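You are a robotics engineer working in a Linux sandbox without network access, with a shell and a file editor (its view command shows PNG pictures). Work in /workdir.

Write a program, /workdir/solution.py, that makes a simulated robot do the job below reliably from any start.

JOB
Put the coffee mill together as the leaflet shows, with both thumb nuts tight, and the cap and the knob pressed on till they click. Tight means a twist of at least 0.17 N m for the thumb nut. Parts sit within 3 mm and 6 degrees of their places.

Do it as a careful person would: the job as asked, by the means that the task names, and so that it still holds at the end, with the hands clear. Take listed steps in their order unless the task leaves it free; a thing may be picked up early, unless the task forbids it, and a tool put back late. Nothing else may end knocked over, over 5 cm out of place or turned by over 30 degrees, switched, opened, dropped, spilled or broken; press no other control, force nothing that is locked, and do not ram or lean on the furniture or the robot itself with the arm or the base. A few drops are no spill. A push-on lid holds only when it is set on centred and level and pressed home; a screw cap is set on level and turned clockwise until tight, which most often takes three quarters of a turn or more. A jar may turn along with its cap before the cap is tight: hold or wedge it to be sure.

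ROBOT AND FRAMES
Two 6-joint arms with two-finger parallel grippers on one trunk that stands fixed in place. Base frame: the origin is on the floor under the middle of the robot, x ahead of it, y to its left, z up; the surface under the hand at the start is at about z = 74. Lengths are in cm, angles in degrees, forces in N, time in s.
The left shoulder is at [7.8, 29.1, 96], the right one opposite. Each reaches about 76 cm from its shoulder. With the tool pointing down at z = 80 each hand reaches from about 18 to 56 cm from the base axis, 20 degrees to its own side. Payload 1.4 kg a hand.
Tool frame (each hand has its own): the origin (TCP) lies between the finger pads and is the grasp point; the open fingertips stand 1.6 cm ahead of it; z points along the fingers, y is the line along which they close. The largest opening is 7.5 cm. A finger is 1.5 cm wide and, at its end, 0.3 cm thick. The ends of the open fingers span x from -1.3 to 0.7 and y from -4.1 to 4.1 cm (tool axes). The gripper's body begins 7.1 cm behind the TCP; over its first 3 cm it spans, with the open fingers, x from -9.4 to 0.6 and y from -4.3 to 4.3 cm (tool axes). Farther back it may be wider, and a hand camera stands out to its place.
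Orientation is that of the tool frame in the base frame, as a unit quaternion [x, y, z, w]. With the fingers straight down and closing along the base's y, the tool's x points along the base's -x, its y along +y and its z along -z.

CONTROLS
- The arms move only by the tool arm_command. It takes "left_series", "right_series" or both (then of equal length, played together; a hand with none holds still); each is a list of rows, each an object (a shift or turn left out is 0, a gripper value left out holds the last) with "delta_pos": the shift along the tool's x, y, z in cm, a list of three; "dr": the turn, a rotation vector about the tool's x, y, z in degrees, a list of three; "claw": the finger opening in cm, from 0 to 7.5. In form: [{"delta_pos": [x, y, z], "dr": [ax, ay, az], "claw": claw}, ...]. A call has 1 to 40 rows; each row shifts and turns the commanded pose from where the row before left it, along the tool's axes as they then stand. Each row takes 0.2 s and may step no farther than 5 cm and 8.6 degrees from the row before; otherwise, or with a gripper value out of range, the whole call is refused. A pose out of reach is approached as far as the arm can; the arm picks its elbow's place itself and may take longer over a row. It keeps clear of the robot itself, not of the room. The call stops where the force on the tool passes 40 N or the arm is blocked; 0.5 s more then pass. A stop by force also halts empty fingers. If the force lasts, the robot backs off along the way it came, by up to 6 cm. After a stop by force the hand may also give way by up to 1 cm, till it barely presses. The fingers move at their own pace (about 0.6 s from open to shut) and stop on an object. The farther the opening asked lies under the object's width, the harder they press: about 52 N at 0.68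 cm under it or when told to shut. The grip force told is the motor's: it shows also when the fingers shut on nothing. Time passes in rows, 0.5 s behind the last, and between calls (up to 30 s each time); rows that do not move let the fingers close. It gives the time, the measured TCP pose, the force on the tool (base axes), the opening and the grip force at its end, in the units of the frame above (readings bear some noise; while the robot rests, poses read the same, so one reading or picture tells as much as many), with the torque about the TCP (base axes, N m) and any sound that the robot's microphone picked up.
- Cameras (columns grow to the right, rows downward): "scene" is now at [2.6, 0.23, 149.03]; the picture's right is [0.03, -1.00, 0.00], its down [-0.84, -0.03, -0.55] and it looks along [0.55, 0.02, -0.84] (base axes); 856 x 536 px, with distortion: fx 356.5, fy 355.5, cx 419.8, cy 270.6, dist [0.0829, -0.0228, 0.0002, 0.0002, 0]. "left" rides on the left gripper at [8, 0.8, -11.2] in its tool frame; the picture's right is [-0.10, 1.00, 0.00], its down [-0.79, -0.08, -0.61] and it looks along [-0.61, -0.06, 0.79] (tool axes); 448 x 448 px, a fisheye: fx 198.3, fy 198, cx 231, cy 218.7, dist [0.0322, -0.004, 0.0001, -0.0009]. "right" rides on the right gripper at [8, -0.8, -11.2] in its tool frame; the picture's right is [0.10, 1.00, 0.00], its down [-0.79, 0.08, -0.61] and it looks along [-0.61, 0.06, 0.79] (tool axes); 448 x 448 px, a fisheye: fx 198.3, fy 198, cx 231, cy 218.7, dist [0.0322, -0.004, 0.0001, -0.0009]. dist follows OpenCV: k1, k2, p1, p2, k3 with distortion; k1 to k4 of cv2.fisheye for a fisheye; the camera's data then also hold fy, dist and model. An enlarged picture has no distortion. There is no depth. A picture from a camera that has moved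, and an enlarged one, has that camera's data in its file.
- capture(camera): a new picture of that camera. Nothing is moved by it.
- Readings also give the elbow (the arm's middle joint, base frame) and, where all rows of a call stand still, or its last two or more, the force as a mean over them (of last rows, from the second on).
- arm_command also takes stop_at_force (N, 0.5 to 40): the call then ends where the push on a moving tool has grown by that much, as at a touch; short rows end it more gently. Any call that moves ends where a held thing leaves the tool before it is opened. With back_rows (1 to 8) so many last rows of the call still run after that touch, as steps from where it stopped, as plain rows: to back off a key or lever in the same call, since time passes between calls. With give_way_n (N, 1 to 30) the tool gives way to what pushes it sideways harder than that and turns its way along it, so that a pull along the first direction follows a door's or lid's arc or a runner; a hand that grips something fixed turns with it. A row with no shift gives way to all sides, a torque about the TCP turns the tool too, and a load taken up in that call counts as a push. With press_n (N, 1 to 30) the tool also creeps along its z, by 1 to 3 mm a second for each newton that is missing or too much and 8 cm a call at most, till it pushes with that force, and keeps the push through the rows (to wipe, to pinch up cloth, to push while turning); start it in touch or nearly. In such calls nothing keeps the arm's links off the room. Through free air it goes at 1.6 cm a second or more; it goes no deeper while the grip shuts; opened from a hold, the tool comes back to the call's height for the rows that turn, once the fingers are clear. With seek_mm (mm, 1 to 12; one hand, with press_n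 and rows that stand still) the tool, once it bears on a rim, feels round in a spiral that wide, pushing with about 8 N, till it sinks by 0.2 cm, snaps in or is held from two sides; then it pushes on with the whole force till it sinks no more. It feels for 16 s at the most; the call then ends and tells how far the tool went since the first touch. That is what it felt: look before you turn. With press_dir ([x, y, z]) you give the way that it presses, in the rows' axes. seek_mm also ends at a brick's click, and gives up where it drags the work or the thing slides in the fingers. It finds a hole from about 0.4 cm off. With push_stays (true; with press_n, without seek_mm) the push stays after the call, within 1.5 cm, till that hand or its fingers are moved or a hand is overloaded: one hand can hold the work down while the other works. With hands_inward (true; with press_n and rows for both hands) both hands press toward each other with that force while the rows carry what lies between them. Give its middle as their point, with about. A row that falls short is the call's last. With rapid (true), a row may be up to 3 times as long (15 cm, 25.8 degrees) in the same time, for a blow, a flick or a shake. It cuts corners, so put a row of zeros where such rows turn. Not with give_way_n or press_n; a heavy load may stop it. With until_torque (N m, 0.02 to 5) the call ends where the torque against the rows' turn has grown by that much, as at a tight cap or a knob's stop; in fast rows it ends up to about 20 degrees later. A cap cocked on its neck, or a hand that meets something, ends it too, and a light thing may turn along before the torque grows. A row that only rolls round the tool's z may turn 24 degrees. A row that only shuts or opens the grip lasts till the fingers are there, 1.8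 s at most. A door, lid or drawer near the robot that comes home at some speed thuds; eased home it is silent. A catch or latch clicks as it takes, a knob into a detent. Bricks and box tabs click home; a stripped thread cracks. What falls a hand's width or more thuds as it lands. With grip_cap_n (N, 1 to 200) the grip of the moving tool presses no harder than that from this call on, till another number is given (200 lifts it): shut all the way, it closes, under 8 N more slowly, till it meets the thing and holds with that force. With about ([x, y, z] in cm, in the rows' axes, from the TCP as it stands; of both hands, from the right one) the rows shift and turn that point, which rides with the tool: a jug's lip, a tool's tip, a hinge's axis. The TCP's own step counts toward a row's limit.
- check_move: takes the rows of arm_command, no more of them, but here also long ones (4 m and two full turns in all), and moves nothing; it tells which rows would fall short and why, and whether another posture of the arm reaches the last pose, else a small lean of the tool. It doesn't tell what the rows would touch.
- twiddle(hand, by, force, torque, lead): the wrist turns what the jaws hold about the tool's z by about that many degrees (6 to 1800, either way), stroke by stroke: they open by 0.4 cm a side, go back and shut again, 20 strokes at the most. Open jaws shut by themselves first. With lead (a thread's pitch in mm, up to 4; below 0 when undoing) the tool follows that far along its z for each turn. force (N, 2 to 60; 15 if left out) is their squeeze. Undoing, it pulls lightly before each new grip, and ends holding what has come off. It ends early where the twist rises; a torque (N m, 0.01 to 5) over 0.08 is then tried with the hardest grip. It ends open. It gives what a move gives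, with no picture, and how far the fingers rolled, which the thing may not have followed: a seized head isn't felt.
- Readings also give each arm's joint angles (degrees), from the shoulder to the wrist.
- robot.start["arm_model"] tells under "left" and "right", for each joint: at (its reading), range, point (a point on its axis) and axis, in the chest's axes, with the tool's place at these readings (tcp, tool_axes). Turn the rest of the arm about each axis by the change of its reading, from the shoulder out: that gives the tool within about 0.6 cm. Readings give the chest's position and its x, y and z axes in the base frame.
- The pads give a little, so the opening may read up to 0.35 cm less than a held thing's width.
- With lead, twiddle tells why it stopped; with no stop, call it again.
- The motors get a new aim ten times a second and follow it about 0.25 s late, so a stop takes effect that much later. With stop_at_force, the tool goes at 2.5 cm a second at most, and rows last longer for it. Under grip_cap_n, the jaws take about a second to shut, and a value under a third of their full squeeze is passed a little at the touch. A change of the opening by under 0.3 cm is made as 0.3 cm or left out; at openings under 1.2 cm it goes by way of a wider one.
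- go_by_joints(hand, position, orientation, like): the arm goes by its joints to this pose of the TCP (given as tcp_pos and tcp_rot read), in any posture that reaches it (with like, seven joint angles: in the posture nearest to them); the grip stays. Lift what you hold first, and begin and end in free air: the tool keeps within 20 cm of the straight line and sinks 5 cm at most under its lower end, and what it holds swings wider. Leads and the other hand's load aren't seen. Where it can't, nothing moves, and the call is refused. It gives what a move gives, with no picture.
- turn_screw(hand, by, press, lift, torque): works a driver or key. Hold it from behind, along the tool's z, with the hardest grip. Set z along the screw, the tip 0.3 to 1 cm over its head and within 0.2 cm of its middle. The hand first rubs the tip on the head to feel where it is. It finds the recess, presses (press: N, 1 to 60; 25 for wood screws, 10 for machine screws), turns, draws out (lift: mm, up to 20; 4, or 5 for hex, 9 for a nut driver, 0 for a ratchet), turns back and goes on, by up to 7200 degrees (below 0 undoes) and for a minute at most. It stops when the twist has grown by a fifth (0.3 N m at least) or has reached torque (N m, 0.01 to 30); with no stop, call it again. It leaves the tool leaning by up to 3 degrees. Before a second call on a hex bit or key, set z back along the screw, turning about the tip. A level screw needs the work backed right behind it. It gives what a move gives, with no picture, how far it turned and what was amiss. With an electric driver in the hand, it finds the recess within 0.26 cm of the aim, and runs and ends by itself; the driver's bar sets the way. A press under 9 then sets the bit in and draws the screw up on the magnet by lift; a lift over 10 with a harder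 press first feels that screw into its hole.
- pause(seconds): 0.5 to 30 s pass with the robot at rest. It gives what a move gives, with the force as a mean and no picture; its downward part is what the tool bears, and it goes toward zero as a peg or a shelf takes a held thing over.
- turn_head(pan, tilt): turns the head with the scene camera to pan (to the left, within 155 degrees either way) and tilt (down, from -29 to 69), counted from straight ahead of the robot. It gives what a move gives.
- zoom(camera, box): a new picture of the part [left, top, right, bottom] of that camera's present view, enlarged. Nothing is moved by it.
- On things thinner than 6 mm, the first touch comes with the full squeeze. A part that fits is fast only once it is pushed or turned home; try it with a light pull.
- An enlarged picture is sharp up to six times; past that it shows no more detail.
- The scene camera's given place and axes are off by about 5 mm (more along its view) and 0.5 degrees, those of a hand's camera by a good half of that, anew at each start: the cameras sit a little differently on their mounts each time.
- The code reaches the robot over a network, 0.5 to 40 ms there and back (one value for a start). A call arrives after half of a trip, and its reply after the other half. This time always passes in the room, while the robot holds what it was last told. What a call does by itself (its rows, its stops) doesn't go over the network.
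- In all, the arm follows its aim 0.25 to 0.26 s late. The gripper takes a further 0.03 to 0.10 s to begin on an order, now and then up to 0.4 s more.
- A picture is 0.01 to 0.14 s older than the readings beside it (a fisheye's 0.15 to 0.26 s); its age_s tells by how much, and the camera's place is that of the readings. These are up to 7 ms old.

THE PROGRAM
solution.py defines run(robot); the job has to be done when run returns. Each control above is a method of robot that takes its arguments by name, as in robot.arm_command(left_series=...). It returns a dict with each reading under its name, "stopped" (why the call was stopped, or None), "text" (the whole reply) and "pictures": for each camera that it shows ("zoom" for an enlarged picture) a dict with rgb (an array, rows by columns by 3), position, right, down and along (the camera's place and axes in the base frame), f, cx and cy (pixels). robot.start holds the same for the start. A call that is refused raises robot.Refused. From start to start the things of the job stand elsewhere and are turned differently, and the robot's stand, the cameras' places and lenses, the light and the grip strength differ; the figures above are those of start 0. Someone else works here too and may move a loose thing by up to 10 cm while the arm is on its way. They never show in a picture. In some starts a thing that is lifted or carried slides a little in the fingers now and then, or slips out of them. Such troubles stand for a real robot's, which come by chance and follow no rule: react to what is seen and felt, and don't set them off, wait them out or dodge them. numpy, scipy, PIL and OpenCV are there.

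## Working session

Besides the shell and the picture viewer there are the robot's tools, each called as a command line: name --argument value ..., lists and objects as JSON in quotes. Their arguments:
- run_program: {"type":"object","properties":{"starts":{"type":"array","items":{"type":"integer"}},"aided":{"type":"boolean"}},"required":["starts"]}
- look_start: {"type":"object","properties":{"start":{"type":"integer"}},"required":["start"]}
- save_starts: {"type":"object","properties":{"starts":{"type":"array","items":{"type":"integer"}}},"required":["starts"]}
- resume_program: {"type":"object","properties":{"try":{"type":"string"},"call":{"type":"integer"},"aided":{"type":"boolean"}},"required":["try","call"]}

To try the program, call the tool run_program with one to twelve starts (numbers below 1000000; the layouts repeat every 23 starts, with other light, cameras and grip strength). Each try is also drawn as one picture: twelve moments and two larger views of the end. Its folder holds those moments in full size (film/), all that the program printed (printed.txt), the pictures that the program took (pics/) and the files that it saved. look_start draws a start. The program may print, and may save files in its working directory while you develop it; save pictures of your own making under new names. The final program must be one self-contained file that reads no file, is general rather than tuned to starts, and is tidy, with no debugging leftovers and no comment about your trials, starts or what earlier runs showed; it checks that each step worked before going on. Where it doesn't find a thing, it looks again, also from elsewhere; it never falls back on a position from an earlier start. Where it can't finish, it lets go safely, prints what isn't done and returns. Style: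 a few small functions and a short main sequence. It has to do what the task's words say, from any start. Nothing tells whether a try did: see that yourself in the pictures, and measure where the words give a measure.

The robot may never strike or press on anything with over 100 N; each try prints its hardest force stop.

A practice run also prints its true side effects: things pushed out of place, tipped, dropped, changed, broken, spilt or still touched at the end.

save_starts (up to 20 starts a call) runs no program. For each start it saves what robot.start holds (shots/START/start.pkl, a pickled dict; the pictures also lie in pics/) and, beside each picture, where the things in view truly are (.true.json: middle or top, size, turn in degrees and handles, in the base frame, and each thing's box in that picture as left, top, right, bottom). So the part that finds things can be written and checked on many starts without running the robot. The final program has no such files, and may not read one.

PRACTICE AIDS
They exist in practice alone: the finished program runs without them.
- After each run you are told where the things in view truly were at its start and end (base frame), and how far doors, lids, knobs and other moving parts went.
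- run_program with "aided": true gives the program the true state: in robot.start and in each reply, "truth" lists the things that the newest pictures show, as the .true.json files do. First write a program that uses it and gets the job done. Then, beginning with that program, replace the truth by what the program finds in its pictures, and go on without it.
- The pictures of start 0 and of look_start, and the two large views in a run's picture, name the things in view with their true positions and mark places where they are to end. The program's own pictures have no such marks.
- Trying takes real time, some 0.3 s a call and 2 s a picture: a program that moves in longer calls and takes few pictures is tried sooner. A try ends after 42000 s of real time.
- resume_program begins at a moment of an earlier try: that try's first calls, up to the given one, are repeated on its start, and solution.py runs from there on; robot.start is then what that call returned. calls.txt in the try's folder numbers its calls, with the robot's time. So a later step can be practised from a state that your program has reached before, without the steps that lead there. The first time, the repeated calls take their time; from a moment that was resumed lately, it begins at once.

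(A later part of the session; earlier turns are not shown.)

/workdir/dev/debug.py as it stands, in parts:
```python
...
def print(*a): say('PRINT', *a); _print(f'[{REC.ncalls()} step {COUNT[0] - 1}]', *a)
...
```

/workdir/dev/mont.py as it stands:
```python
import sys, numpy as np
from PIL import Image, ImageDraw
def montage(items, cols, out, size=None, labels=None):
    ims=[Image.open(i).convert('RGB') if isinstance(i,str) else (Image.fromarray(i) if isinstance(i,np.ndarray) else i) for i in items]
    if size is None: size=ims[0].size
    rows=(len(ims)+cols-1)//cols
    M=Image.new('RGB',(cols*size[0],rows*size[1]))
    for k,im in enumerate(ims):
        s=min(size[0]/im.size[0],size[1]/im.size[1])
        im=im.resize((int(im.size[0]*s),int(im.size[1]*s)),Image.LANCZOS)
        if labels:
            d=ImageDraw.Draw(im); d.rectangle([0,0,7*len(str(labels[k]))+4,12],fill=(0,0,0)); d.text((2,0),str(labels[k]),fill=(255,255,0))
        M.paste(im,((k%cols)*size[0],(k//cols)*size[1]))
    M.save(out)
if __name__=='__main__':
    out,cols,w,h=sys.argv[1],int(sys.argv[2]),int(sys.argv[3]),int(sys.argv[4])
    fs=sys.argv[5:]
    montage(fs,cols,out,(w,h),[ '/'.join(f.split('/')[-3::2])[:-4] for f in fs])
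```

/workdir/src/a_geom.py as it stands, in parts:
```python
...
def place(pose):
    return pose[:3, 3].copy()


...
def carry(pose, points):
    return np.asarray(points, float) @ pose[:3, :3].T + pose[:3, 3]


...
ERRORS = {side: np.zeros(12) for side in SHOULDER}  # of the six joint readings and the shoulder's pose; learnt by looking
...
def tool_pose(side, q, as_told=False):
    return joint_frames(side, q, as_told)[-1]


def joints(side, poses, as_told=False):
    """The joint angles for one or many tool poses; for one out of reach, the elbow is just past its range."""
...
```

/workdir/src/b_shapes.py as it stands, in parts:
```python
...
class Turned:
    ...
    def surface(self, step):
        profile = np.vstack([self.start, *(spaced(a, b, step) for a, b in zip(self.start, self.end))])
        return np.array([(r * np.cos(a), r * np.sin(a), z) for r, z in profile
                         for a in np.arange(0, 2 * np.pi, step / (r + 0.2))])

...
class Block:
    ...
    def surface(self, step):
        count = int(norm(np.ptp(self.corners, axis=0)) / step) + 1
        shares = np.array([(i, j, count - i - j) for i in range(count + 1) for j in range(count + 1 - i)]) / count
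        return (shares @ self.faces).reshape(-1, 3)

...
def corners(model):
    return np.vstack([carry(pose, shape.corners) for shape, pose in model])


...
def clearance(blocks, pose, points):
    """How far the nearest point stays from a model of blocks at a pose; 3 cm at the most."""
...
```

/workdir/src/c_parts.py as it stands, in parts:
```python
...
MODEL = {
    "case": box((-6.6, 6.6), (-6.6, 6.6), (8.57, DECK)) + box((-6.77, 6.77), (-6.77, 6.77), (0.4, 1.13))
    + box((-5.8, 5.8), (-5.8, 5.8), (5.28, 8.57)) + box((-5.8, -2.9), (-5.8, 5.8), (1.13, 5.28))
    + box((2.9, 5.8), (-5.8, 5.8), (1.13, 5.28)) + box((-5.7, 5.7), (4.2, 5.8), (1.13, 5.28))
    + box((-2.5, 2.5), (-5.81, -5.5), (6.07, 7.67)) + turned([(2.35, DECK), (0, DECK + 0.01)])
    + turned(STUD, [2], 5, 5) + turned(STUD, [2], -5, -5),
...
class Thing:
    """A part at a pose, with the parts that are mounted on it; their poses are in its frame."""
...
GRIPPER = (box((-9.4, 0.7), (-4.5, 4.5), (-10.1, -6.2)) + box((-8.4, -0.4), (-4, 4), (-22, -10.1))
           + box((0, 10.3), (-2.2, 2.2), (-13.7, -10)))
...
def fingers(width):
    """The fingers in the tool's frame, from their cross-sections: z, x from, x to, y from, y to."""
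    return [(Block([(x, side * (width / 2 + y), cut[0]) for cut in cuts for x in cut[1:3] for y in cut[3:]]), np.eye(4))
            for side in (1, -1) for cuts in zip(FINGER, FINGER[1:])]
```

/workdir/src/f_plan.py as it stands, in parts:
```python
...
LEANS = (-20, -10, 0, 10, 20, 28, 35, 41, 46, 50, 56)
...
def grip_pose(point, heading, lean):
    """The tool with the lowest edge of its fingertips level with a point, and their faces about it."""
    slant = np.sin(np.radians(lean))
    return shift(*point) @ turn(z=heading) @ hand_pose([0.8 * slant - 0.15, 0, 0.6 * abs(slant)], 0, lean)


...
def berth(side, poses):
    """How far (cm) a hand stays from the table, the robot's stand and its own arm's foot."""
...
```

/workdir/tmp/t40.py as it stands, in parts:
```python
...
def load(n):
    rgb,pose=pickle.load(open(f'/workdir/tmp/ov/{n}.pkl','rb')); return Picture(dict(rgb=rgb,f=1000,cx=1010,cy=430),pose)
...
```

run_program --starts '[644,614,620,627,631,635,649,656]' --aided true

```text
start 644: the program ran to its end; ended at 1574 s after 668 calls; force stops 0; side effects: none; picture: runs/057_start644/film.png
truly, at the start (base frame, cm): coffee mill case middle [55.6, 2.8, 79.7], turned -83.0 degrees; burr shaft middle [58.6, -10.3, 81.7], turned -109.0 degrees; ring burr middle [43.5, -20.0, 75.4], turned -13.0 degrees; bean hopper middle [51.5, 20.0, 76.3], turned 2.0 degrees; hopper lid middle [42.6, 33.9, 74.8], turned -73.0 degrees; steel spacer middle [38.2, -31.6, 74.5], turned -56.0 degrees; mill crank middle [47.5, -32.6, 75.0], turned -61.0 degrees; grounds drawer middle [37.8, 13.1, 76.2], turned 178.0 degrees; thumb nut middle [62.9, 32.6, 74.7], turned 46.0 degrees; thumb nut middle [38.9, 24.4, 74.7], turned -173.0 degrees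; shaft cap middle [51.3, -23.8, 74.9], turned -151.0 degrees; crank knob middle [50.6, -17.6, 75.7], turned -29.0 degrees; shaft holder middle [58.6, -10.3, 75.0], turned -109.0 degrees
truly, at the end (base frame, cm): coffee mill case middle [48.8, 2.5, 79.7], turned -130.0 degrees; ring burr middle [48.8, 2.5, 83.3], turned 68.0 degrees; bean hopper middle [48.9, 2.5, 86.0], turned 49.0 degrees; hopper lid middle [48.9, 2.5, 88.7], turned -23.0 degrees; steel spacer middle [48.9, 2.5, 90.1], turned 11.0 degrees; mill crank middle [46.0, -0.6, 91.4], turned -132.0 degrees; grounds drawer middle [47.1, 3.8, 77.4], turned -130.0 degrees; thumb nut middle [48.2, 9.5, 84.8], turned -29.0 degrees; thumb nut middle [49.4, -4.5, 84.8], turned 107.0 degrees; shaft cap middle [48.8, 2.5, 92.8], turned -177.0 degrees; crank knob middle [43.2, -3.7, 92.6], turned -12.0 degrees
[609 step 15] turn_crank pinch_knob -2.5 now -0.7
[668 step 18] turn_crank check_crank -0.9 now -2.2
real 2289 cpu 182 MB 352 feels 4

start 614: the program ran to its end; ended at 1849 s after 760 calls; force stops 0; side effects: none; picture: runs/057_start614/film.png
truly, at the start (base frame, cm): coffee mill case middle [59.0, -6.8, 79.7], turned 49.0 degrees; burr shaft middle [56.7, -25.0, 81.7], turned -66.0 degrees; ring burr middle [37.7, -40.0, 75.4], turned -133.0 degrees; bean hopper middle [60.4, 16.6, 76.3], turned -101.0 degrees; hopper lid middle [57.2, 31.3, 74.8], turned 2.0 degrees; steel spacer middle [46.1, -49.4, 74.5], turned 49.0 degrees; mill crank middle [51.4, -33.0, 75.0], turned -174.0 degrees; grounds drawer middle [43.8, 17.2, 76.2], turned -118.0 degrees; thumb nut middle [41.4, 34.3, 74.7], turned 102.0 degrees; thumb nut middle [32.4, 38.4, 74.7], turned -73.0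 degrees; shaft cap middle [37.6, -12.7, 74.9], turned -9.0 degrees; crank knob middle [42.4, -3.9, 75.7], turned 49.0 degrees; shaft holder middle [56.7, -25.0, 75.0], turned -66.0 degrees
truly, at the end (base frame, cm): coffee mill case middle [41.6, 1.5, 79.7], turned 21.0 degrees; burr shaft middle [41.5, 1.5, 86.1], turned -69.0 degrees; ring burr middle [41.6, 1.5, 83.3], turned -9.0 degrees; bean hopper middle [41.5, 1.5, 86.0], turned -159.0 degrees; hopper lid middle [41.6, 1.5, 88.7], turned -37.0 degrees; steel spacer middle [41.5, 1.5, 90.1], turned 150.0 degrees; mill crank middle [45.5, 3.0, 91.4], turned 20.0 degrees; grounds drawer middle [42.3, -0.6, 77.4], turned 21.0 degrees; thumb nut middle [38.7, -5.0, 84.8], turned -24.0 degrees; thumb nut middle [44.4, 8.0, 84.8], turned 148.0 degrees; shaft cap middle [41.5, 1.5, 92.8], turned -19.0 degrees; crank knob middle [49.3, 4.5, 92.6], turned -140.0 degrees
[58 step 1] Trouble: the fingers lost the case
[671 step 16] Trouble: the drawer has been moved
[682 step 16] closer drawer [40.2, 16.6, 76.1] tilt 0 axis -88 share 0.88
[760 step 18] turn_crank check_crank -0.4 now -0.5
real 2659 cpu 305 MB 374 feels 2

start 620: the program ran to its end; ended at 1585 s after 679 calls; force stops 0; side effects: none; picture: runs/057_start620/film.png
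truly, at the start (base frame, cm): coffee mill case middle [53.7, -14.4, 79.7], turned 2.0 degrees; burr shaft middle [44.8, -27.3, 81.7], turned -77.0 degrees; ring burr middle [39.9, -15.5, 75.4], turned -48.0 degrees; bean hopper middle [55.8, 10.6, 76.3], turned -114.0 degrees; hopper lid middle [43.8, 30.5, 74.8], turned 92.0 degrees; steel spacer middle [35.7, -21.4, 74.5], turned -13.0 degrees; mill crank middle [61.1, -28.6, 75.0], turned -142.0 degrees; grounds drawer middle [35.3, 13.9, 76.2], turned 6.0 degrees; thumb nut middle [55.8, -1.6, 74.7], turned 120.0 degrees; thumb nut middle [33.1, -11.8, 74.7], turned -77.0 degrees; shaft cap middle [44.6, -2.4, 74.9], turned 54.0 degrees; crank knob middle [34.1, -27.6, 75.7], turned -34.0 degrees; shaft holder middle [44.8, -27.3, 75.0], turned -77.0 degrees
truly, at the end (base frame, cm): coffee mill case middle [37.5, -14.6, 79.7], turned -8.0 degrees; burr shaft middle [37.5, -14.6, 86.1], turned -97.0 degrees; ring burr middle [37.5, -14.6, 83.3], turned 37.0 degrees; bean hopper middle [37.5, -14.6, 86.0], turned 172.0 degrees; hopper lid middle [37.4, -14.6, 88.7], turned 104.0 degrees; steel spacer middle [37.5, -14.6, 90.1], turned 92.0 degrees; mill crank middle [41.7, -15.2, 91.4], turned -7.0 degrees; grounds drawer middle [37.1, -16.7, 77.4], turned -8.0 degrees; thumb nut middle [43.2, -10.3, 84.8], turned 118.0 degrees; thumb nut middle [31.8, -18.8, 84.8], turned -159.0 degrees; shaft cap middle [37.5, -14.6, 92.8], turned 75.0 degrees; crank knob middle [45.8, -15.7, 92.6], turned -89.0 degrees
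[601 step 15] turn_crank pinch_knob -2.0 now -0.7
[679 step 18] turn_crank check_crank 2.0 now 0.9
real 2392 cpu 218 MB 353 feels 1

start 627: the program ran to its end; ended at 1862 s after 746 calls; force stops 0; side effects: none; picture: runs/057_start627/film.png
truly, at the start (base frame, cm): coffee mill case middle [58.2, -2.3, 79.7], turned 17.0 degrees; burr shaft middle [51.0, -19.5, 81.7], turned -64.0 degrees; ring burr middle [42.3, -34.8, 75.4], turned 162.0 degrees; bean hopper middle [58.5, 19.5, 76.3], turned -135.0 degrees; hopper lid middle [40.3, 12.6, 74.8], turned -78.0 degrees; steel spacer middle [41.8, -21.0, 74.5], turned 144.0 degrees; mill crank middle [54.5, -42.9, 75.0], turned -110.0 degrees; grounds drawer middle [37.9, 29.0, 76.2], turned 124.0 degrees; thumb nut middle [46.5, -9.4, 74.7], turned -57.0 degrees; thumb nut middle [39.2, 5.5, 74.7], turned 166.0 degrees; shaft cap middle [48.5, -30.4, 74.9], turned 74.0 degrees; crank knob middle [69.5, -33.4, 75.7], turned -163.0 degrees
truly, at the end (base frame, cm): coffee mill case middle [40.1, 3.6, 79.7], turned 30.0 degrees; burr shaft middle [40.1, 3.6, 86.1], turned -61.0 degrees; ring burr middle [40.1, 3.6, 83.3], turned -107.0 degrees; bean hopper middle [40.1, 3.5, 86.0], turned -150.0 degrees; hopper lid middle [40.1, 3.5, 88.7], turned 86.0 degrees; steel spacer middle [40.1, 3.5, 90.1], turned -112.0 degrees; mill crank middle [43.8, 5.6, 91.4], turned 29.0 degrees; grounds drawer middle [41.2, 1.6, 77.4], turned 30.0 degrees; thumb nut middle [38.3, -3.2, 84.8], turned 10.0 degrees; thumb nut middle [42.0, 10.4, 84.8], turned 128.0 degrees; shaft cap middle [40.1, 3.5, 92.8], turned 42.0 degrees; crank knob middle [47.4, 7.6, 92.6], turned -132.0 degrees
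[623 step 16] Trouble: the fingers did not close on the drawer
[633 step 16] closer drawer [37.1, 28.7, 76.1] tilt 0 axis 58 share 0.65
[640 step 16] Trouble: the fingers did not close on the drawer
[650 step 16] closer drawer [37.0, 28.7, 76.1] tilt 0 axis 40 share 0.64
[746 step 18] turn_crank check_crank -0.3 now -1.0
real 2531 cpu 301 MB 371 feels 2

start 631: the program ran to its end; ended at 1721 s after 710 calls; force stops 0; side effects: none; picture: runs/057_start631/film.png
truly, at the start (base frame, cm): coffee mill case middle [57.3, -24.3, 79.7], turned -113.0 degrees; burr shaft middle [47.3, -6.6, 81.7], turned -59.0 degrees; ring burr middle [63.6, 6.2, 75.4], turned -99.0 degrees; bean hopper middle [52.9, 30.5, 76.3], turned -5.0 degrees; hopper lid middle [55.3, 47.2, 74.8], turned 21.0 degrees; steel spacer middle [37.4, -30.4, 74.5], turned 155.0 degrees; mill crank middle [32.6, -22.2, 75.0], turned 82.0 degrees; grounds drawer middle [35.4, 19.7, 76.2], turned -65.0 degrees; thumb nut middle [37.2, 34.7, 74.7], turned 37.0 degrees; thumb nut middle [41.4, 40.7, 74.7], turned 115.0 degrees; shaft cap middle [52.9, 10.9, 74.9], turned 101.0 degrees; crank knob middle [32.8, 4.0, 75.7], turned 59.0 degrees; shaft holder middle [47.3, -6.6, 75.0], turned -59.0 degrees
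truly, at the end (base frame, cm): coffee mill case middle [35.6, -16.1, 79.7], turned -20.0 degrees; burr shaft middle [35.6, -16.1, 86.1], turned -21.0 degrees; bean hopper middle [35.5, -16.1, 86.0], turned -20.0 degrees; hopper lid middle [35.5, -16.1, 88.7], turned -28.0 degrees; steel spacer middle [35.6, -16.1, 90.1], turned 122.0 degrees; mill crank middle [39.5, -17.7, 91.3], turned -21.0 degrees; grounds drawer middle [34.8, -18.2, 77.4], turned -20.0 degrees; thumb nut middle [29.1, -19.1, 84.8], turned -122.0 degrees; thumb nut middle [42.0, -13.2, 84.8], turned -16.0 degrees; shaft cap middle [35.6, -16.1, 92.8], turned 6.0 degrees; crank knob middle [43.4, -19.1, 92.6], turned -69.0 degrees
[462 step 9] Trouble: the lid slipped out of the fingers
[472 step 9] closer lid [58.0, 37.7, 74.9] tilt 0 axis 173 share 0.89
[626 step 15] turn_crank pinch_knob -1.9 now -0.7
[710 step 18] turn_crank check_crank 0.3 now -0.6
real 2489 cpu 251 MB 367 feels 0

start 635: the program ran to its end; ended at 1594 s after 690 calls; force stops 0; side effects: none; picture: runs/057_start635/film.png
truly, at the start (base frame, cm): coffee mill case middle [49.8, -25.2, 79.7], turned -145.0 degrees; burr shaft middle [42.7, -46.3, 81.7], turned -100.0 degrees; ring burr middle [29.0, -32.1, 75.4], turned -37.0 degrees; bean hopper middle [50.0, 1.0, 76.3], turned -98.0 degrees; hopper lid middle [27.6, 0.4, 74.8], turned 6.0 degrees; steel spacer middle [50.1, -41.2, 74.5], turned -155.0 degrees; mill crank middle [37.9, -60.7, 75.0], turned 36.0 degrees; grounds drawer middle [28.3, -21.5, 76.2], turned 179.0 degrees; thumb nut middle [35.7, -3.9, 74.7], turned 139.0 degrees; thumb nut middle [31.0, 14.8, 74.7], turned -114.0 degrees; shaft cap middle [20.8, -24.6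, 74.9], turned 129.0 degrees; crank knob middle [28.3, -64.3, 75.7], turned 10.0 degrees; shaft holder middle [42.7, -46.3, 75.0], turned -100.0 degrees
truly, at the end (base frame, cm): coffee mill case middle [43.6, -26.1, 79.7], turned -168.0 degrees; burr shaft middle [43.6, -26.0, 86.1], turned -77.0 degrees; ring burr middle [43.7, -26.1, 83.3], turned 49.0 degrees; bean hopper middle [43.7, -26.0, 86.0], turned -168.0 degrees; hopper lid middle [43.7, -26.0, 88.7], turned -70.0 degrees; steel spacer middle [43.7, -26.0, 90.1], turned -129.0 degrees; mill crank middle [39.5, -26.9, 91.4], turned -167.0 degrees; grounds drawer middle [43.0, -23.9, 77.4], turned -168.0 degrees; thumb nut middle [39.8, -32.0, 84.8], turned 38.0 degrees; thumb nut middle [47.4, -20.1, 84.8], turned 141.0 degrees; shaft cap middle [43.6, -26.0, 92.8], turned -128.0 degrees; crank knob middle [35.5, -27.9, 92.6], turned 67.0 degrees; shaft holder middle [42.2, -46.2, 75.0], turned -100.0 degrees
[148 step 4] Trouble: the hopper does not go on
[690 step 18] turn_crank check_crank 0.4 now 1.5
real 2450 cpu 192 MB 355 feels 4

start 649: the program ran to its end; ended at 1658 s after 699 calls; force stops 0; side effects: none; picture: runs/057_start649/film.png
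truly, at the start (base frame, cm): coffee mill case middle [42.5, -28.0, 79.7], turned -3.0 degrees; burr shaft middle [50.0, -43.8, 81.7], turned -72.0 degrees; ring burr middle [58.8, -55.0, 75.4], turned -96.0 degrees; bean hopper middle [51.7, -1.5, 76.3], turned -3.0 degrees; hopper lid middle [47.6, 11.6, 74.8], turned 109.0 degrees; steel spacer middle [31.7, -35.9, 74.5], turned -28.0 degrees; mill crank middle [55.5, -18.5, 75.0], turned -86.0 degrees; grounds drawer middle [26.4, -23.7, 76.2], turned -48.0 degrees; thumb nut middle [38.8, -14.0, 74.7], turned -111.0 degrees; thumb nut middle [32.3, 7.3, 74.7], turned 175.0 degrees; shaft cap middle [32.2, -69.0, 74.9], turned -146.0 degrees; crank knob middle [32.3, -62.0, 75.7], turned 76.0 degrees; shaft holder middle [50.0, -43.8, 75.0], turned -72.0 degrees
truly, at the end (base frame, cm): coffee mill case middle [35.8, -15.9, 79.7], turned -20.0 degrees; burr shaft middle [35.8, -15.9, 86.1], turned -20.0 degrees; ring burr middle [35.9, -15.9, 83.3], turned -9.0 degrees; bean hopper middle [35.8, -15.9, 86.0], turned -20.0 degrees; hopper lid middle [35.9, -15.9, 88.7], turned 121.0 degrees; steel spacer middle [35.8, -15.9, 90.1], turned 74.0 degrees; mill crank middle [39.8, -17.4, 91.4], turned -21.0 degrees; grounds drawer middle [35.0, -18.0, 77.4], turned -20.0 degrees; thumb nut middle [42.2, -12.9, 84.8], turned -140.0 degrees; thumb nut middle [29.4, -19.0, 84.8], turned 118.0 degrees; shaft cap middle [35.9, -15.9, 92.8], turned -60.0 degrees; crank knob middle [43.7, -18.9, 92.6], turned -167.0 degrees
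[42 step 1] Trouble: the fingers did not get down to the drawer
[53 step 1] closer drawer [26.2, -23.0, 77.2] tilt 3 axis 55 share 0.81
[60 step 1] Trouble: the fingers did not get down to the drawer
[71 step 1] closer drawer [26.2, -23.0, 77.2] tilt 3 axis 53 share 0.82
[699 step 18] turn_crank check_crank -0.7 now -1.3
real 2533 cpu 362 MB 366 feels 1

start 656: the program ran to its end; ended at 1691 s after 708 calls; force stops 0; side effects: none; picture: runs/057_start656/film.png
truly, at the start (base frame, cm): coffee mill case middle [56.5, 16.3, 79.7], turned 5.0 degrees; burr shaft middle [49.4, -0.3, 81.7], turned -118.0 degrees; ring burr middle [55.5, -9.9, 75.4], turned 52.0 degrees; bean hopper middle [58.9, 36.0, 76.3], turned -73.0 degrees; hopper lid middle [38.2, 36.8, 74.8], turned 173.0 degrees; steel spacer middle [31.4, -0.9, 74.5], turned 24.0 degrees; mill crank middle [42.0, -16.1, 75.0], turned 144.0 degrees; grounds drawer middle [40.0, 21.4, 76.2], turned -92.0 degrees; thumb nut middle [47.1, 35.6, 74.7], turned -132.0 degrees; thumb nut middle [30.2, 19.8, 74.7], turned -84.0 degrees; shaft cap middle [28.8, 7.7, 74.9], turned -48.0 degrees; crank knob middle [38.0, -30.3, 75.7], turned 63.0 degrees; shaft holder middle [49.4, -0.3, 75.0], turned -118.0 degrees
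truly, at the end (base frame, cm): coffee mill case middle [39.1, 12.4, 79.7], turned -9.0 degrees; burr shaft middle [39.1, 12.3, 86.1], turned -98.0 degrees; ring burr middle [39.0, 12.3, 83.3], turned 117.0 degrees; bean hopper middle [39.0, 12.3, 86.0], turned -9.0 degrees; hopper lid middle [39.1, 12.4, 88.7], turned -150.0 degrees; steel spacer middle [39.1, 12.3, 90.1], turned 60.0 degrees; mill crank middle [43.3, 11.7, 91.3], turned -8.0 degrees; grounds drawer middle [38.6, 10.2, 77.4], turned -9.0 degrees; thumb nut middle [33.3, 8.2, 84.8], turned 151.0 degrees; thumb nut middle [44.8, 16.5, 84.8], turned -114.0 degrees; shaft cap middle [39.1, 12.3, 92.8], turned 153.0 degrees; crank knob middle [47.4, 11.1, 92.5], turned 175.0 degrees
[708 step 18] turn_crank check_crank -0.6 now 1.2
real 2491 cpu 191 MB 354 feels 3
```

```bash
cd /workdir; cp -r src old/src_v12; grep -n "SURVEY" runs/057_start627/log.txt | cut -c1-330; awk '/STEP 16/{f=1} f' runs/057_start627/log.txt | grep -v "ease" | cut -c1-110 | head -40; echo; grep -n "SURVEY" runs/057_start649/log.txt | cut -c1-330;  awk '/STEP 1 /{f=1} /STEP 2 /{f=0} f' runs/057_start649/log.txt | cut -c1-110 | head -48
```

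```text
2:[11 12s] SURVEY case(57.5,-2.9,16) lid(39.4,12.1) drawer(37.1,28.5,124) hopper(57.5,18.8,90) shaft(49.9,-20.1) nut(38.3,4.9) nut(45.5,-10.0) crank(54.8,-39.6,-110) ring(41.3,-35.5) cap(47.4,-31.0) knob(68.3,-34.0) spacer(40.8,-21.6) leaflet(70.4,-9.3,-1) holder(49.9,-20.1,26) missing []
515:[633 1519s] SURVEY case(39.9,3.6,30) drawer(37.6,29.0,124) leaflet(70.9,-8.8,-0) holder(49.6,-19.7,26) missing []
524:[650 1575s] SURVEY case(39.9,3.6,30) drawer(37.6,29.0,124) leaflet(70.9,-8.8,-1) holder(49.6,-19.7,26) missing []
[615 1473s] STEP 16 the drawer
[616 1494s] pick left drawer [37.58 29.05 74.00] lean 20 w 5.49 q [  5.00  48.00  93.00  55.00   7.00 -24.00]
[618 1500s]   watch l drawer 0.78 [-0.09 -0.12  0.19 -0.59  0.97 -0.14] [0.5, 0.0, 0.4, 1.5, 2.8, -2.6, 0.7, 0
[620 1504s]   watch l drawer 0.75 [-0.05  0.08  0.11 -0.59  1.42  0.10] [0.5, 0.0, 0.3, 1.5, 2.7, -2.7, 0.7, 0
[622 1510s]     grip (0,) 6.1
[623 1512s] PRINT Trouble: the fingers did not close on the drawer
[633 1519s] PRINT closer drawer [37.1, 28.7, 76.1] tilt 0 axis 58 share 0.65
[633 1519s] SURVEY case(39.9,3.6,30) drawer(37.6,29.0,124) leaflet(70.9,-8.8,-0) holder(49.6,-19.7,26) missing
[633 1519s] pick left drawer [37.58 29.03 73.99] lean 20 w 5.49 q [  5.00  48.00  93.00  55.00   7.00 -24.00]
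[635 1556s]   watch l drawer 0.77 [-0.09 -0.12  0.10 -0.17  0.72 -0.01] [0.5, 0.0, 0.3, 1.5, 2.7, -2.7, 0.7, 0
[637 1560s]   watch l drawer 0.76 [-0.03  0.13  0.10 -0.28  1.33  0.02] [0.5, 0.0, 0.3, 1.5, 2.7, -2.7, 0.7, 0
[639 1566s]     grip (0,) 6.1
[640 1568s] PRINT Trouble: the fingers did not close on the drawer
[650 1575s] PRINT closer drawer [37.0, 28.7, 76.1] tilt 0 axis 40 share 0.64
[650 1575s] SURVEY case(39.9,3.6,30) drawer(37.6,29.0,124) leaflet(70.9,-8.8,-1) holder(49.6,-19.7,26) missing
[650 1575s] pick left drawer [37.56 29.05 73.98] lean 20 w 5.49 q [ -6.00  20.00 133.00  10.00 -15.00 -35.00]
[652 1617s]   watch l drawer 0.79 [ 0.26  0.10 -0.16  1.02  0.61 -0.08] [0.4, 0.0, 0.3, 1.4, 2.6, -2.7, 0.7, 0
[654 1621s]   watch l drawer 0.72 [-0.16  0.08  0.11  0.23  0.52 -0.02] [0.5, 0.1, 0.3, 1.3, 2.7, -2.7, 0.6, 0
[656 1627s]     grip (0,) 5.48
[658 1629s]   see_load l drawer 0.62 [ 0.09  0.11 -0.09  0.45 -0.41 -0.38] 
[658 1629s] put down [53.00 24.00 74.00] 180
[660 1636s]   see_load l drawer 0.68 [ 0.00 -0.05  0.11  0.12  0.03  0.36] 
[665 1648s] pick left drawer [53.00 24.00 74.00] lean 35 w 6.29 q [ 4.00 56.00 72.00 54.00 32.00 99.00]
[668 1662s]   watch l drawer 0.88 [ 0.01  0.14  0.02  0.09  0.16 -0.33] [0.5, 0.1, 0.2, 1.5, 2.6, -2.7, 0.6, 0
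[670 1666s]   watch l drawer 0.85 [-0.12 -0.23 -0.02 -0.05  0.38 -0.26] [0.5, 0.1, 0.2, 1.4, 2.7, -2.7, 0.6, 0
[674 1677s]     grip (0,) 6.33
[676 1680s]   see_load l drawer 0.72 [ 0.01  0.02 -0.02 -0.46  0.06  0.25] 
[676 1680s] put down [41.00 27.00 74.00] -30
[679 1699s]   see_load l drawer 0.69 [-0.04  0.01  0.01  0.13 -0.02  0.58] 
[685 1718s] pick right drawer [41.00 27.00 74.00] lean 41 w 6.29 q [58.00 67.00 57.00 15.00 -1.00  0.00]
[688 1731s]   watch r drawer 0.74 [-0.24  0.25  0.38  0.55  0.44  0.53] [-0.4, 0.7, 0.5, -0.5, -1.3, -1.3, -0.
[690 1736s]   watch r drawer 0.64 [ 0.14 -0.22  0.11 -0.24  0.10 -1.00] [-0.4, 1.0, 0.5, -0.5, -1.4, -1.3, -0.
[692 1741s]     grip (0,) 6.33
[694 1743s]   see_load r drawer 0.68 [ 0.14  0.20 -0.11  1.08 -0.24  0.06] 
[697 1764s]   watch r case 0.72 [-0.66  0.20  0.35  0.30  0.49 -0.18] [-0.4, 1.1, 0.5, -0.5, -1.4, -1.3, -0.4,
[699 1768s]   watch r case 0.66 [-0.14 -0.20  0.16  0.12  1.41  0.86] [-0.4, 1.0, 0.4, -0.7, -1.2, -1.3, -0.4,
[700 1768s]   see_load r drawer 0.68 [ 0.18 -0.49  0.17 -0.93 -0.47  0.21] 
[704 1777s]   see_load r drawer 0.67 [-0.00 -0.01  0.01  0.02  0.03  0.03] 
[705 1777s]   watch r case 0.69 [-0.06 -0.08  0.16  0.17  1.03  0.20] [-0.4, 1.0, 0.3, -0.7, -1.2, -1.4, -0.4,
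[711 1793s]   FEEL at [0.06 0.30 6.80]

2:[11 12s] SURVEY case(43.4,-29.4,-2) hopper(52.3,-2.5,42) lid(48.1,10.8) drawer(26.5,-24.9,-48) shaft(50.7,-45.5) nut(32.5,6.5) nut(39.2,-15.1) knob(32.7,-64.2) spacer(32.0,-37.4) cap(32.6,-71.4) crank(55.8,-15.6,-86) ring(59.6,-57.1) leaflet(66.9,-27.2,-7) holder(50.7,-45.5,19) missing []
21:[53 136s] SURVEY case(42.8,-28.3,-2) hopper(51.7,-1.3,42) lid(47.5,11.9) drawer(25.6,-23.5,-49) shaft(50.1,-44.4) nut(38.7,-14.0) nut(32.0,7.6) spacer(31.5,-36.3) knob(32.1,-63.1) cap(32.0,-70.3) crank(55.3,-14.4,-86) ring(59.1,-56.0) leaflet(65.7,-26.0,-11) holder(50.1,-44.4,19) missing []
31:[71 216s] SURVEY case(42.8,-28.3,-2) lid(47.5,11.9) hopper(51.7,-1.3,42) drawer(25.6,-23.5,-49) shaft(50.1,-44.4) nut(38.7,-14.0) nut(32.0,7.6) knob(32.1,-63.1) spacer(31.5,-36.3) cap(32.0,-70.3) crank(55.3,-14.4,-86) ring(59.1,-56.0) leaflet(65.7,-26.0,-11) holder(50.1,-44.4,18) missing []
[35 84s] STEP 1 setting the case within reach
[35 84s] site [ 36.00 -16.00  74.00] -10
[35 84s] pick right drawer [ 25.97 -23.82  74.00] lean 0 w 5.49 q [ 22.00  18.00 138.00  27.00   1.00 -21.00]
[37 118s]   watch r drawer 0.72 [ 0.45 -0.39 -0.19 -0.48  0.62  0.53] [0.1, -0.2, -0.0, -2.0, -0.9, 0.8, -0.6,
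[38 122s]     ease settle [ 0.06  0.01 -0.00 -0.03  0.15 -0.20]
[39 122s]   watch r drawer 0.68 [-0.04  0.09 -0.06  0.19  0.84  0.06] [-0.0, -0.2, 0.2, -2.5, -0.9, 0.8, -0.8,
[40 127s]   >> stopped in row 17 (right hand): the arm was blocked (hand on something outside); the commanded 
[41 128s]     ease reach_down [-0.17 -0.38  1.52 -2.37 -0.51 -1.08]
[42 130s] PRINT Trouble: the fingers did not get down to the drawer
[53 136s] PRINT closer drawer [26.2, -23.0, 77.2] tilt 3 axis 55 share 0.81
[53 136s] SURVEY case(42.8,-28.3,-2) hopper(51.7,-1.3,42) lid(47.5,11.9) drawer(25.6,-23.5,-49) shaft(50.1,-44
[53 136s] site [ 36.00 -16.00  74.00] -10
[53 136s] pick right drawer [ 25.62 -23.49  75.13] lean 3 w 5.49 q [ 24.00  18.00 135.00  32.00   2.00 -18.00]
[55 197s]   watch r drawer 0.71 [ 0.52 -0.43 -1.19  2.46 -0.50  1.70] [-0.1, -0.2, 0.3, -2.7, -0.9, 0.8, -0.9,
[56 201s]     ease settle [-0.08 -0.08 -0.02 -0.19  0.20 -0.02]
[57 201s]   watch r drawer 0.72 [ 0.14  0.11 -0.53  1.53 -0.08  0.03] [-0.2, -0.0, 0.3, -2.8, -0.7, 0.9, -1.0,
[58 206s]   >> stopped in row 18 (right hand): the arm was blocked (hand on something outside); the commanded 
[59 207s]     ease reach_down [-0.33 -0.29  1.52 -1.97  0.04 -0.37]
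[60 209s] PRINT Trouble: the fingers did not get down to the drawer
[71 216s] PRINT closer drawer [26.2, -23.0, 77.2] tilt 3 axis 53 share 0.82
[71 216s] SURVEY case(42.8,-28.3,-2) lid(47.5,11.9) hopper(51.7,-1.3,42) drawer(25.6,-23.5,-49) shaft(50.1,-44
[71 216s] site [ 36.00 -16.00  74.00] -20
[71 216s] pick left drawer [ 25.59 -23.51  75.15] lean 44 w 5.49 q [-62.00  66.00  49.00  49.00  44.00  72.00]
[74 283s]   watch l drawer 0.85 [ 1.08 -1.56 -1.32  1.23 -1.66  1.87] [0.5, 0.6, 0.0, 2.7, -1.7, 1.0, 1.2, -1.
[75 288s]     ease settle [ 0.14 -0.12  0.37 -0.47  0.08  0.36]
[76 291s]     ease settle [-0.02  0.23 -0.42  0.48  0.41  0.05]
[77 293s]     ease settle [ 0.03 -0.07  0.23 -0.29  0.10  0.13]
[78 293s]   watch l drawer 0.77 [ 0.15 -0.18 -0.14  0.20 -0.34  0.18] [-0.1, -0.1, -0.0, 3.9, -1.2, 1.0, 1.6, 
[79 298s]     ease reach_down [ 0.03  0.05  0.11 -0.01  0.07  0.03]
[80 299s]     grip (0,) 5.5
[82 302s]   see_load l drawer 0.69 [-0.02  0.02  0.06  0.30  0.02 -0.00] 
[82 302s] put down [32.00 21.00 74.00] 0
[85 316s]   see_load l drawer 0.69 [-0.03 -0.07 -0.02  0.07  0.20 -0.09] 
[86 319s]     ease settle [-0.24  0.01 -0.10  0.05  0.53 -0.00]
[87 322s]     ease settle [ 0.10  0.08  0.03 -0.03 -0.05  0.05]
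[88 325s]     ease put_down [ 0.10  0.01  0.05 -0.20 -0.03  0.14]
[91 342s] pick right nut [ 38.66 -13.99  74.00] lean 20 w 2.35 q [ 25.00  32.00 119.00  13.00  -6.00 -20.00]
[93 349s]   watch r nut 0.62 [-0.10 -0.07  0.42 -0.82  0.90 -0.01] [-0.2, -0.0, 0.7, -3.2, -0.6, 0.9, -0.9, -0
[94 354s]     ease settle [ 0.04  0.09  0.04 -0.02 -0.05 -0.02]
[96 354s]   watch r nut 0.78 [-0.16 -0.07  0.26 -0.56  0.63 -0.04] [-0.2, 0.2, 0.6, -3.3, -0.7, 1.0, -1.0, -0.
[97 357s]     ease reach_down [-0.04  0.03  0.02 -0.04  0.09 -0.09]
[98 358s]     grip (0,) 2.11
[100 360s]   see_load r nut 0.66 [-0.10 -0.02  0.07 -0.20  0.13  0.00] 
[100 360s] put down [38.00  0.00 74.00] 0
[102 364s]   see_load r nut 0.63 [-0.02 -0.02  0.02 -0.01  0.26  0.00] 
[103 367s]     ease settle [-0.04 -0.07  0.00 -0.14  0.16 -0.01]
[104 370s]     ease put_down [ 0.11  0.11  0.43  0.25 -0.18  0.04]
[108 379s]   watch r case 0.77 [-0.27  0.07  0.18 -0.25  0.18 -0.61] [-0.3, 0.4, 0.4, -3.2, -0.7, 1.0, -1.0, -
```

```bash
cd /workdir; grep -n ">> stopped" runs/057_start649/log.txt | cut -c1-260; cat > tmp/t47.py <<'E'
import sys; sys.path.insert(0,'/workdir/dev')
from rp import *
import pickle
def unplain(t): return Thing(t[0], t[1], [unplain(p) for p in t[2]])
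run=sys.argv[1]; calls=[int(a) for a in sys.argv[2:]]
n=0
for name,kw,r in pickle.load(open(f'/workdir/runs/{run}/log.pkl','rb')):
    if name=='note':
        if kw['what']=='see': last=kw
        continue
    if name=='start': continue
    n+=1
    if n in calls:
        s=last['side']; ERRORS[s]=last['errors']
        T=np.eye(4); T[:3,:3]=Rotation.from_quat(r[s+'_tcp_rot']).as_matrix(); T[:3,3]=r[s+'_tcp_pos']
        q=joints(s,T,as_told=True); P=tool_pose(s,q); w=r[s+'_grip_width']
        print(n,place(P).round(1),'q',q.round(),'x',P[:3,0].round(2),'z',P[:3,2].round(2),'F',r[s+'_contact_force'],'T',r[s+'_wrist_torque'],'berth',berth(s,P).round(1),w)
        for t in map(unplain,last['things']):
            c=[round(float(clearance(b,P,t.points)),1) for b in (fingers(w),GRIPPER[:1],GRIPPER[1:2],GRIPPER[2:])]
            if min(c)<3: print('   ',t.kind,c)
        print(carry(P,corners(GRIPPER[2:])).round(1).tolist())
E
python tmp/t47.py 057_start649 39 40 41 58; cat > tmp/t48.py <<'E'
import sys; sys.path.insert(0,'/workdir/dev')
from rp import *
panel=surface(MODEL['drawer'][2:3],0.15)
for y in 0,0.5,1,1.5:
  for h in 90,270:
    print(y,h,[round(float(clearance(fingers(5.49),grip_pose((0,y,1.6),h,l),panel)),2) for l in LEANS])
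E
python tmp/t48.py; sed -n 136,146p src/a_geom.py; grep -n "def clearance" -A14 src/b_shapes.py
```

```text
17:[40 127s]   >> stopped in row 17 (right hand): the arm was blocked (hand on something outside); the commanded pose is now the measured one
27:[58 206s]   >> stopped in row 18 (right hand): the arm was blocked (hand on something outside); the commanded pose is now the measured one
0 90 [2.08, 2.42, 2.89, 2.52, 2.08, 1.67, 1.27, 0.9, 0.57, 0.3, -0.13]
0 270 [-0.29, 0.15, 0.79, 1.52, 2.14, 2.51, 2.78, 2.82, 2.72, 2.66, 2.6]
0.5 90 [2.47, 2.91, 3.0, 3.0, 2.54, 2.1, 1.67, 1.27, 0.91, 0.61, 0.14]
0.5 270 [-0.26, 0.44, 1.15, 1.94, 2.6, 3.0, 3.0, 3.0, 3.0, 3.0, 3.0]
1 90 [2.86, 3.0, 3.0, 3.0, 3.0, 2.54, 2.08, 1.64, 1.25, 0.93, 0.41]
1 270 [-0.09, 0.73, 1.51, 2.35, 3.0, 3.0, 3.0, 3.0, 3.0, 3.0, 3.0]
1.5 90 [3.0, 3.0, 3.0, 3.0, 3.0, 2.98, 2.48, 2.01, 1.6, 1.24, 0.69]
1.5 270 [0.13, 1.03, 1.87, 2.76, 3.0, 3.0, 3.0, 3.0, 3.0, 3.0, 3.0]


def hand_pose(point, heading, lean):
    """The tool with its fingertips at a point, closing level, and leaning from straight down towards a heading."""
    return shift(*point) @ turn(z=heading) @ turn(y=180 - lean) @ shift(z=-1.6)


def outward(side, point):
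    return bearing(np.asarray(point)[:2] - SHOULDER[side][:2])


136:def clearance(blocks, pose, points):
137-    """How far the nearest point stays from a model of blocks at a pose; 3 cm at the most."""
138-    points, least = close_to(corners(blocks), carry(inv(pose), points), 3), 3.0
139-    for block, local in blocks if len(points) else ():
140-        own = close_to(block.corners, carry(inv(local), points), least)
141-        least = (own @ block.planes[:, :3].T + block.planes[:, 3]).max(1).min(initial=least)
142-    return least
143-
144-Traceback (most recent call last):
  File "/workdir/tmp/t47.py", line 15, in <module>
    T=np.eye(4); T[:3,:3]=Rotation.from_quat(r[s+'_tcp_rot']).as_matrix(); T[:3,3]=r[s+'_tcp_pos']
                                             ~^^^^^^^^^^^^^^
KeyError: 'right_tcp_rot'
```

```bash
cd /workdir; python tmp/t47.py 057_start649 38 40 41 58; python tmp/t47.py 057_start627 621 622 656; sed -n '/^\[620 /,/^\[623 /p' runs/057_start627/log.txt | cut -c1-150; python dev/mont.py tmp/m.png 3 448 448 runs/057_start627/v0620.jpg runs/057_start627/v0654.jpg runs/057_start649/v0039.jpg
```

```text
38 [ 26.4 -24.3  80.3] q [ 21.  13. 134.  35.   1. -22.] x [-0.74 -0.68  0.01] z [-0. -0. -1.] F [0.6, 0.4, -0.1] T [0.02, 0.0, -0.02] berth 4.4 6.98
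    case [1.9, 3.0, 3.0, 3.0]
    drawer [1.0, 3.0, 3.0, 3.0]
[[28.0, -25.8, 94.0], [28.0, -25.8, 90.3], [25.0, -22.6, 94.0], [25.0, -22.6, 90.3], [20.4, -32.8, 94.0], [20.4, -32.8, 90.3], [17.4, -29.6, 94.0], [17.4, -29.6, 90.3]]
40 [ 26.1 -24.4  78.7] q [ 22.  16. 136.  31.   3. -21.] x [-0.75 -0.67  0.02] z [ 0.01 -0.04 -1.  ] F [0.8, 0.4, 0.7] T [-0.05, 0.01, 0.0] berth 2.8 6.98
    case [1.3, 1.5, 3.0, 3.0]
    drawer [0.5, 3.0, 3.0, 3.0]
[[27.4, -25.5, 92.4], [27.5, -25.6, 88.7], [24.5, -22.2, 92.3], [24.5, -22.3, 88.6], [19.8, -32.3, 92.6], [19.8, -32.5, 89.0], [16.8, -29.0, 92.5], [16.9, -29.2, 88.8]]
41 [ 26.  -24.4  78.7] q [ 22.  16. 136.  31.   3. -21.] x [-0.75 -0.66  0.02] z [ 0.01 -0.04 -1.  ] F [0.2, 0.1, -0.7] T [-0.04, -0.02, -0.01] berth 2.9 6.98
    case [1.3, 1.5, 3.0, 3.0]
    drawer [0.5, 3.0, 3.0, 3.0]
[[27.4, -25.5, 92.4], [27.4, -25.7, 88.7], [24.5, -22.2, 92.3], [24.5, -22.4, 88.6], [19.7, -32.3, 92.7], [19.7, -32.5, 89.0], [16.8, -29.1, 92.5], [16.8, -29.2, 88.8]]
58 [ 25.7 -24.2  79.2] q [ 22.  16. 135.  33.   3. -21.] x [-0.74 -0.67  0.04] z [-0.02 -0.05 -1.  ] F [0.0, -0.4, 0.1] T [-0.01, 0.0, 0.0] berth 3.5 6.98
    case [1.7, 1.8, 3.0, 3.0]
    drawer [0.6, 3.0, 3.0, 3.0]
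[[27.4, -25.2, 92.9], [27.4, -25.4, 89.2], [24.5, -22.0, 92.8], [24.4, -22.1, 89.1], [19.8, -32.1, 93.4], [19.7, -32.3, 89.7], [16.8, -28.9, 93.2], [16.8, -29.0, 89.6]]
621 [37.6 29.1 77.3] q [  5.  48.  93.  55.   7. -24.] x [-0.78 -0.52  0.35] z [-0.29 -0.2  -0.94] F [-1.0, 0.3, -0.7] T [-0.02, -0.02, 0.0] berth 5.9 6.96
    drawer [0.4, 3.0, 3.0, 3.0]
[[42.8, 30.0, 90.2], [41.7, 29.3, 86.7], [40.3, 33.6, 90.2], [39.2, 32.9, 86.7], [34.8, 24.6, 93.8], [33.7, 23.8, 90.3], [32.3, 28.2, 93.8], [31.2, 27.5, 90.3]]
622 [37.6 29.1 77.3] q [  5.  48.  93.  55.   7. -24.] x [-0.78 -0.52  0.35] z [-0.29 -0.2  -0.94] F [0.4, -0.3, -0.2] T [0.01, 0.03, -0.01] berth 5.9 6.1
    drawer [-0.0, 3.0, 3.0, 3.0]
[[42.8, 30.0, 90.2], [41.7, 29.2, 86.7], [40.3, 33.6, 90.2], [39.2, 32.9, 86.7], [34.8, 24.6, 93.8], [33.7, 23.8, 90.3], [32.3, 28.2, 93.8], [31.2, 27.5, 90.3]]
656 [37.4 28.9 77.4] q [ -6.  20. 132.  10. -15. -35.] x [-0.78 -0.52 -0.34] z [ 0.28  0.19 -0.94] F [-1.1, -0.1, 0.3] T [-0.02, -0.02, 0.02] berth 7.6 5.48
    drawer [-0.1, 3.0, 3.0, 3.0]
[[34.8, 24.5, 90.3], [35.8, 25.2, 86.8], [32.4, 28.2, 90.3], [33.4, 28.9, 86.8], [26.7, 19.1, 86.8], [27.8, 19.8, 83.3], [24.3, 22.8, 86.8], [25.3, 23.5, 83.3]]
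[620 1504s]   watch l drawer 0.75 [-0.05  0.08  0.11 -0.59  1.42  0.10] [0.5, 0.0, 0.3, 1.5, 2.7, -2.7, 0.7, 0.7, -0.0, 0.2, -0.1, 0.0]
[621 1508s]     ease reach_down [-0.05 -0.02 -0.04 -0.12  0.05 -0.13]
[622 1510s]     grip (0,) 6.1
[623 1512s] PRINT Trouble: the fingers did not close on the drawer
```

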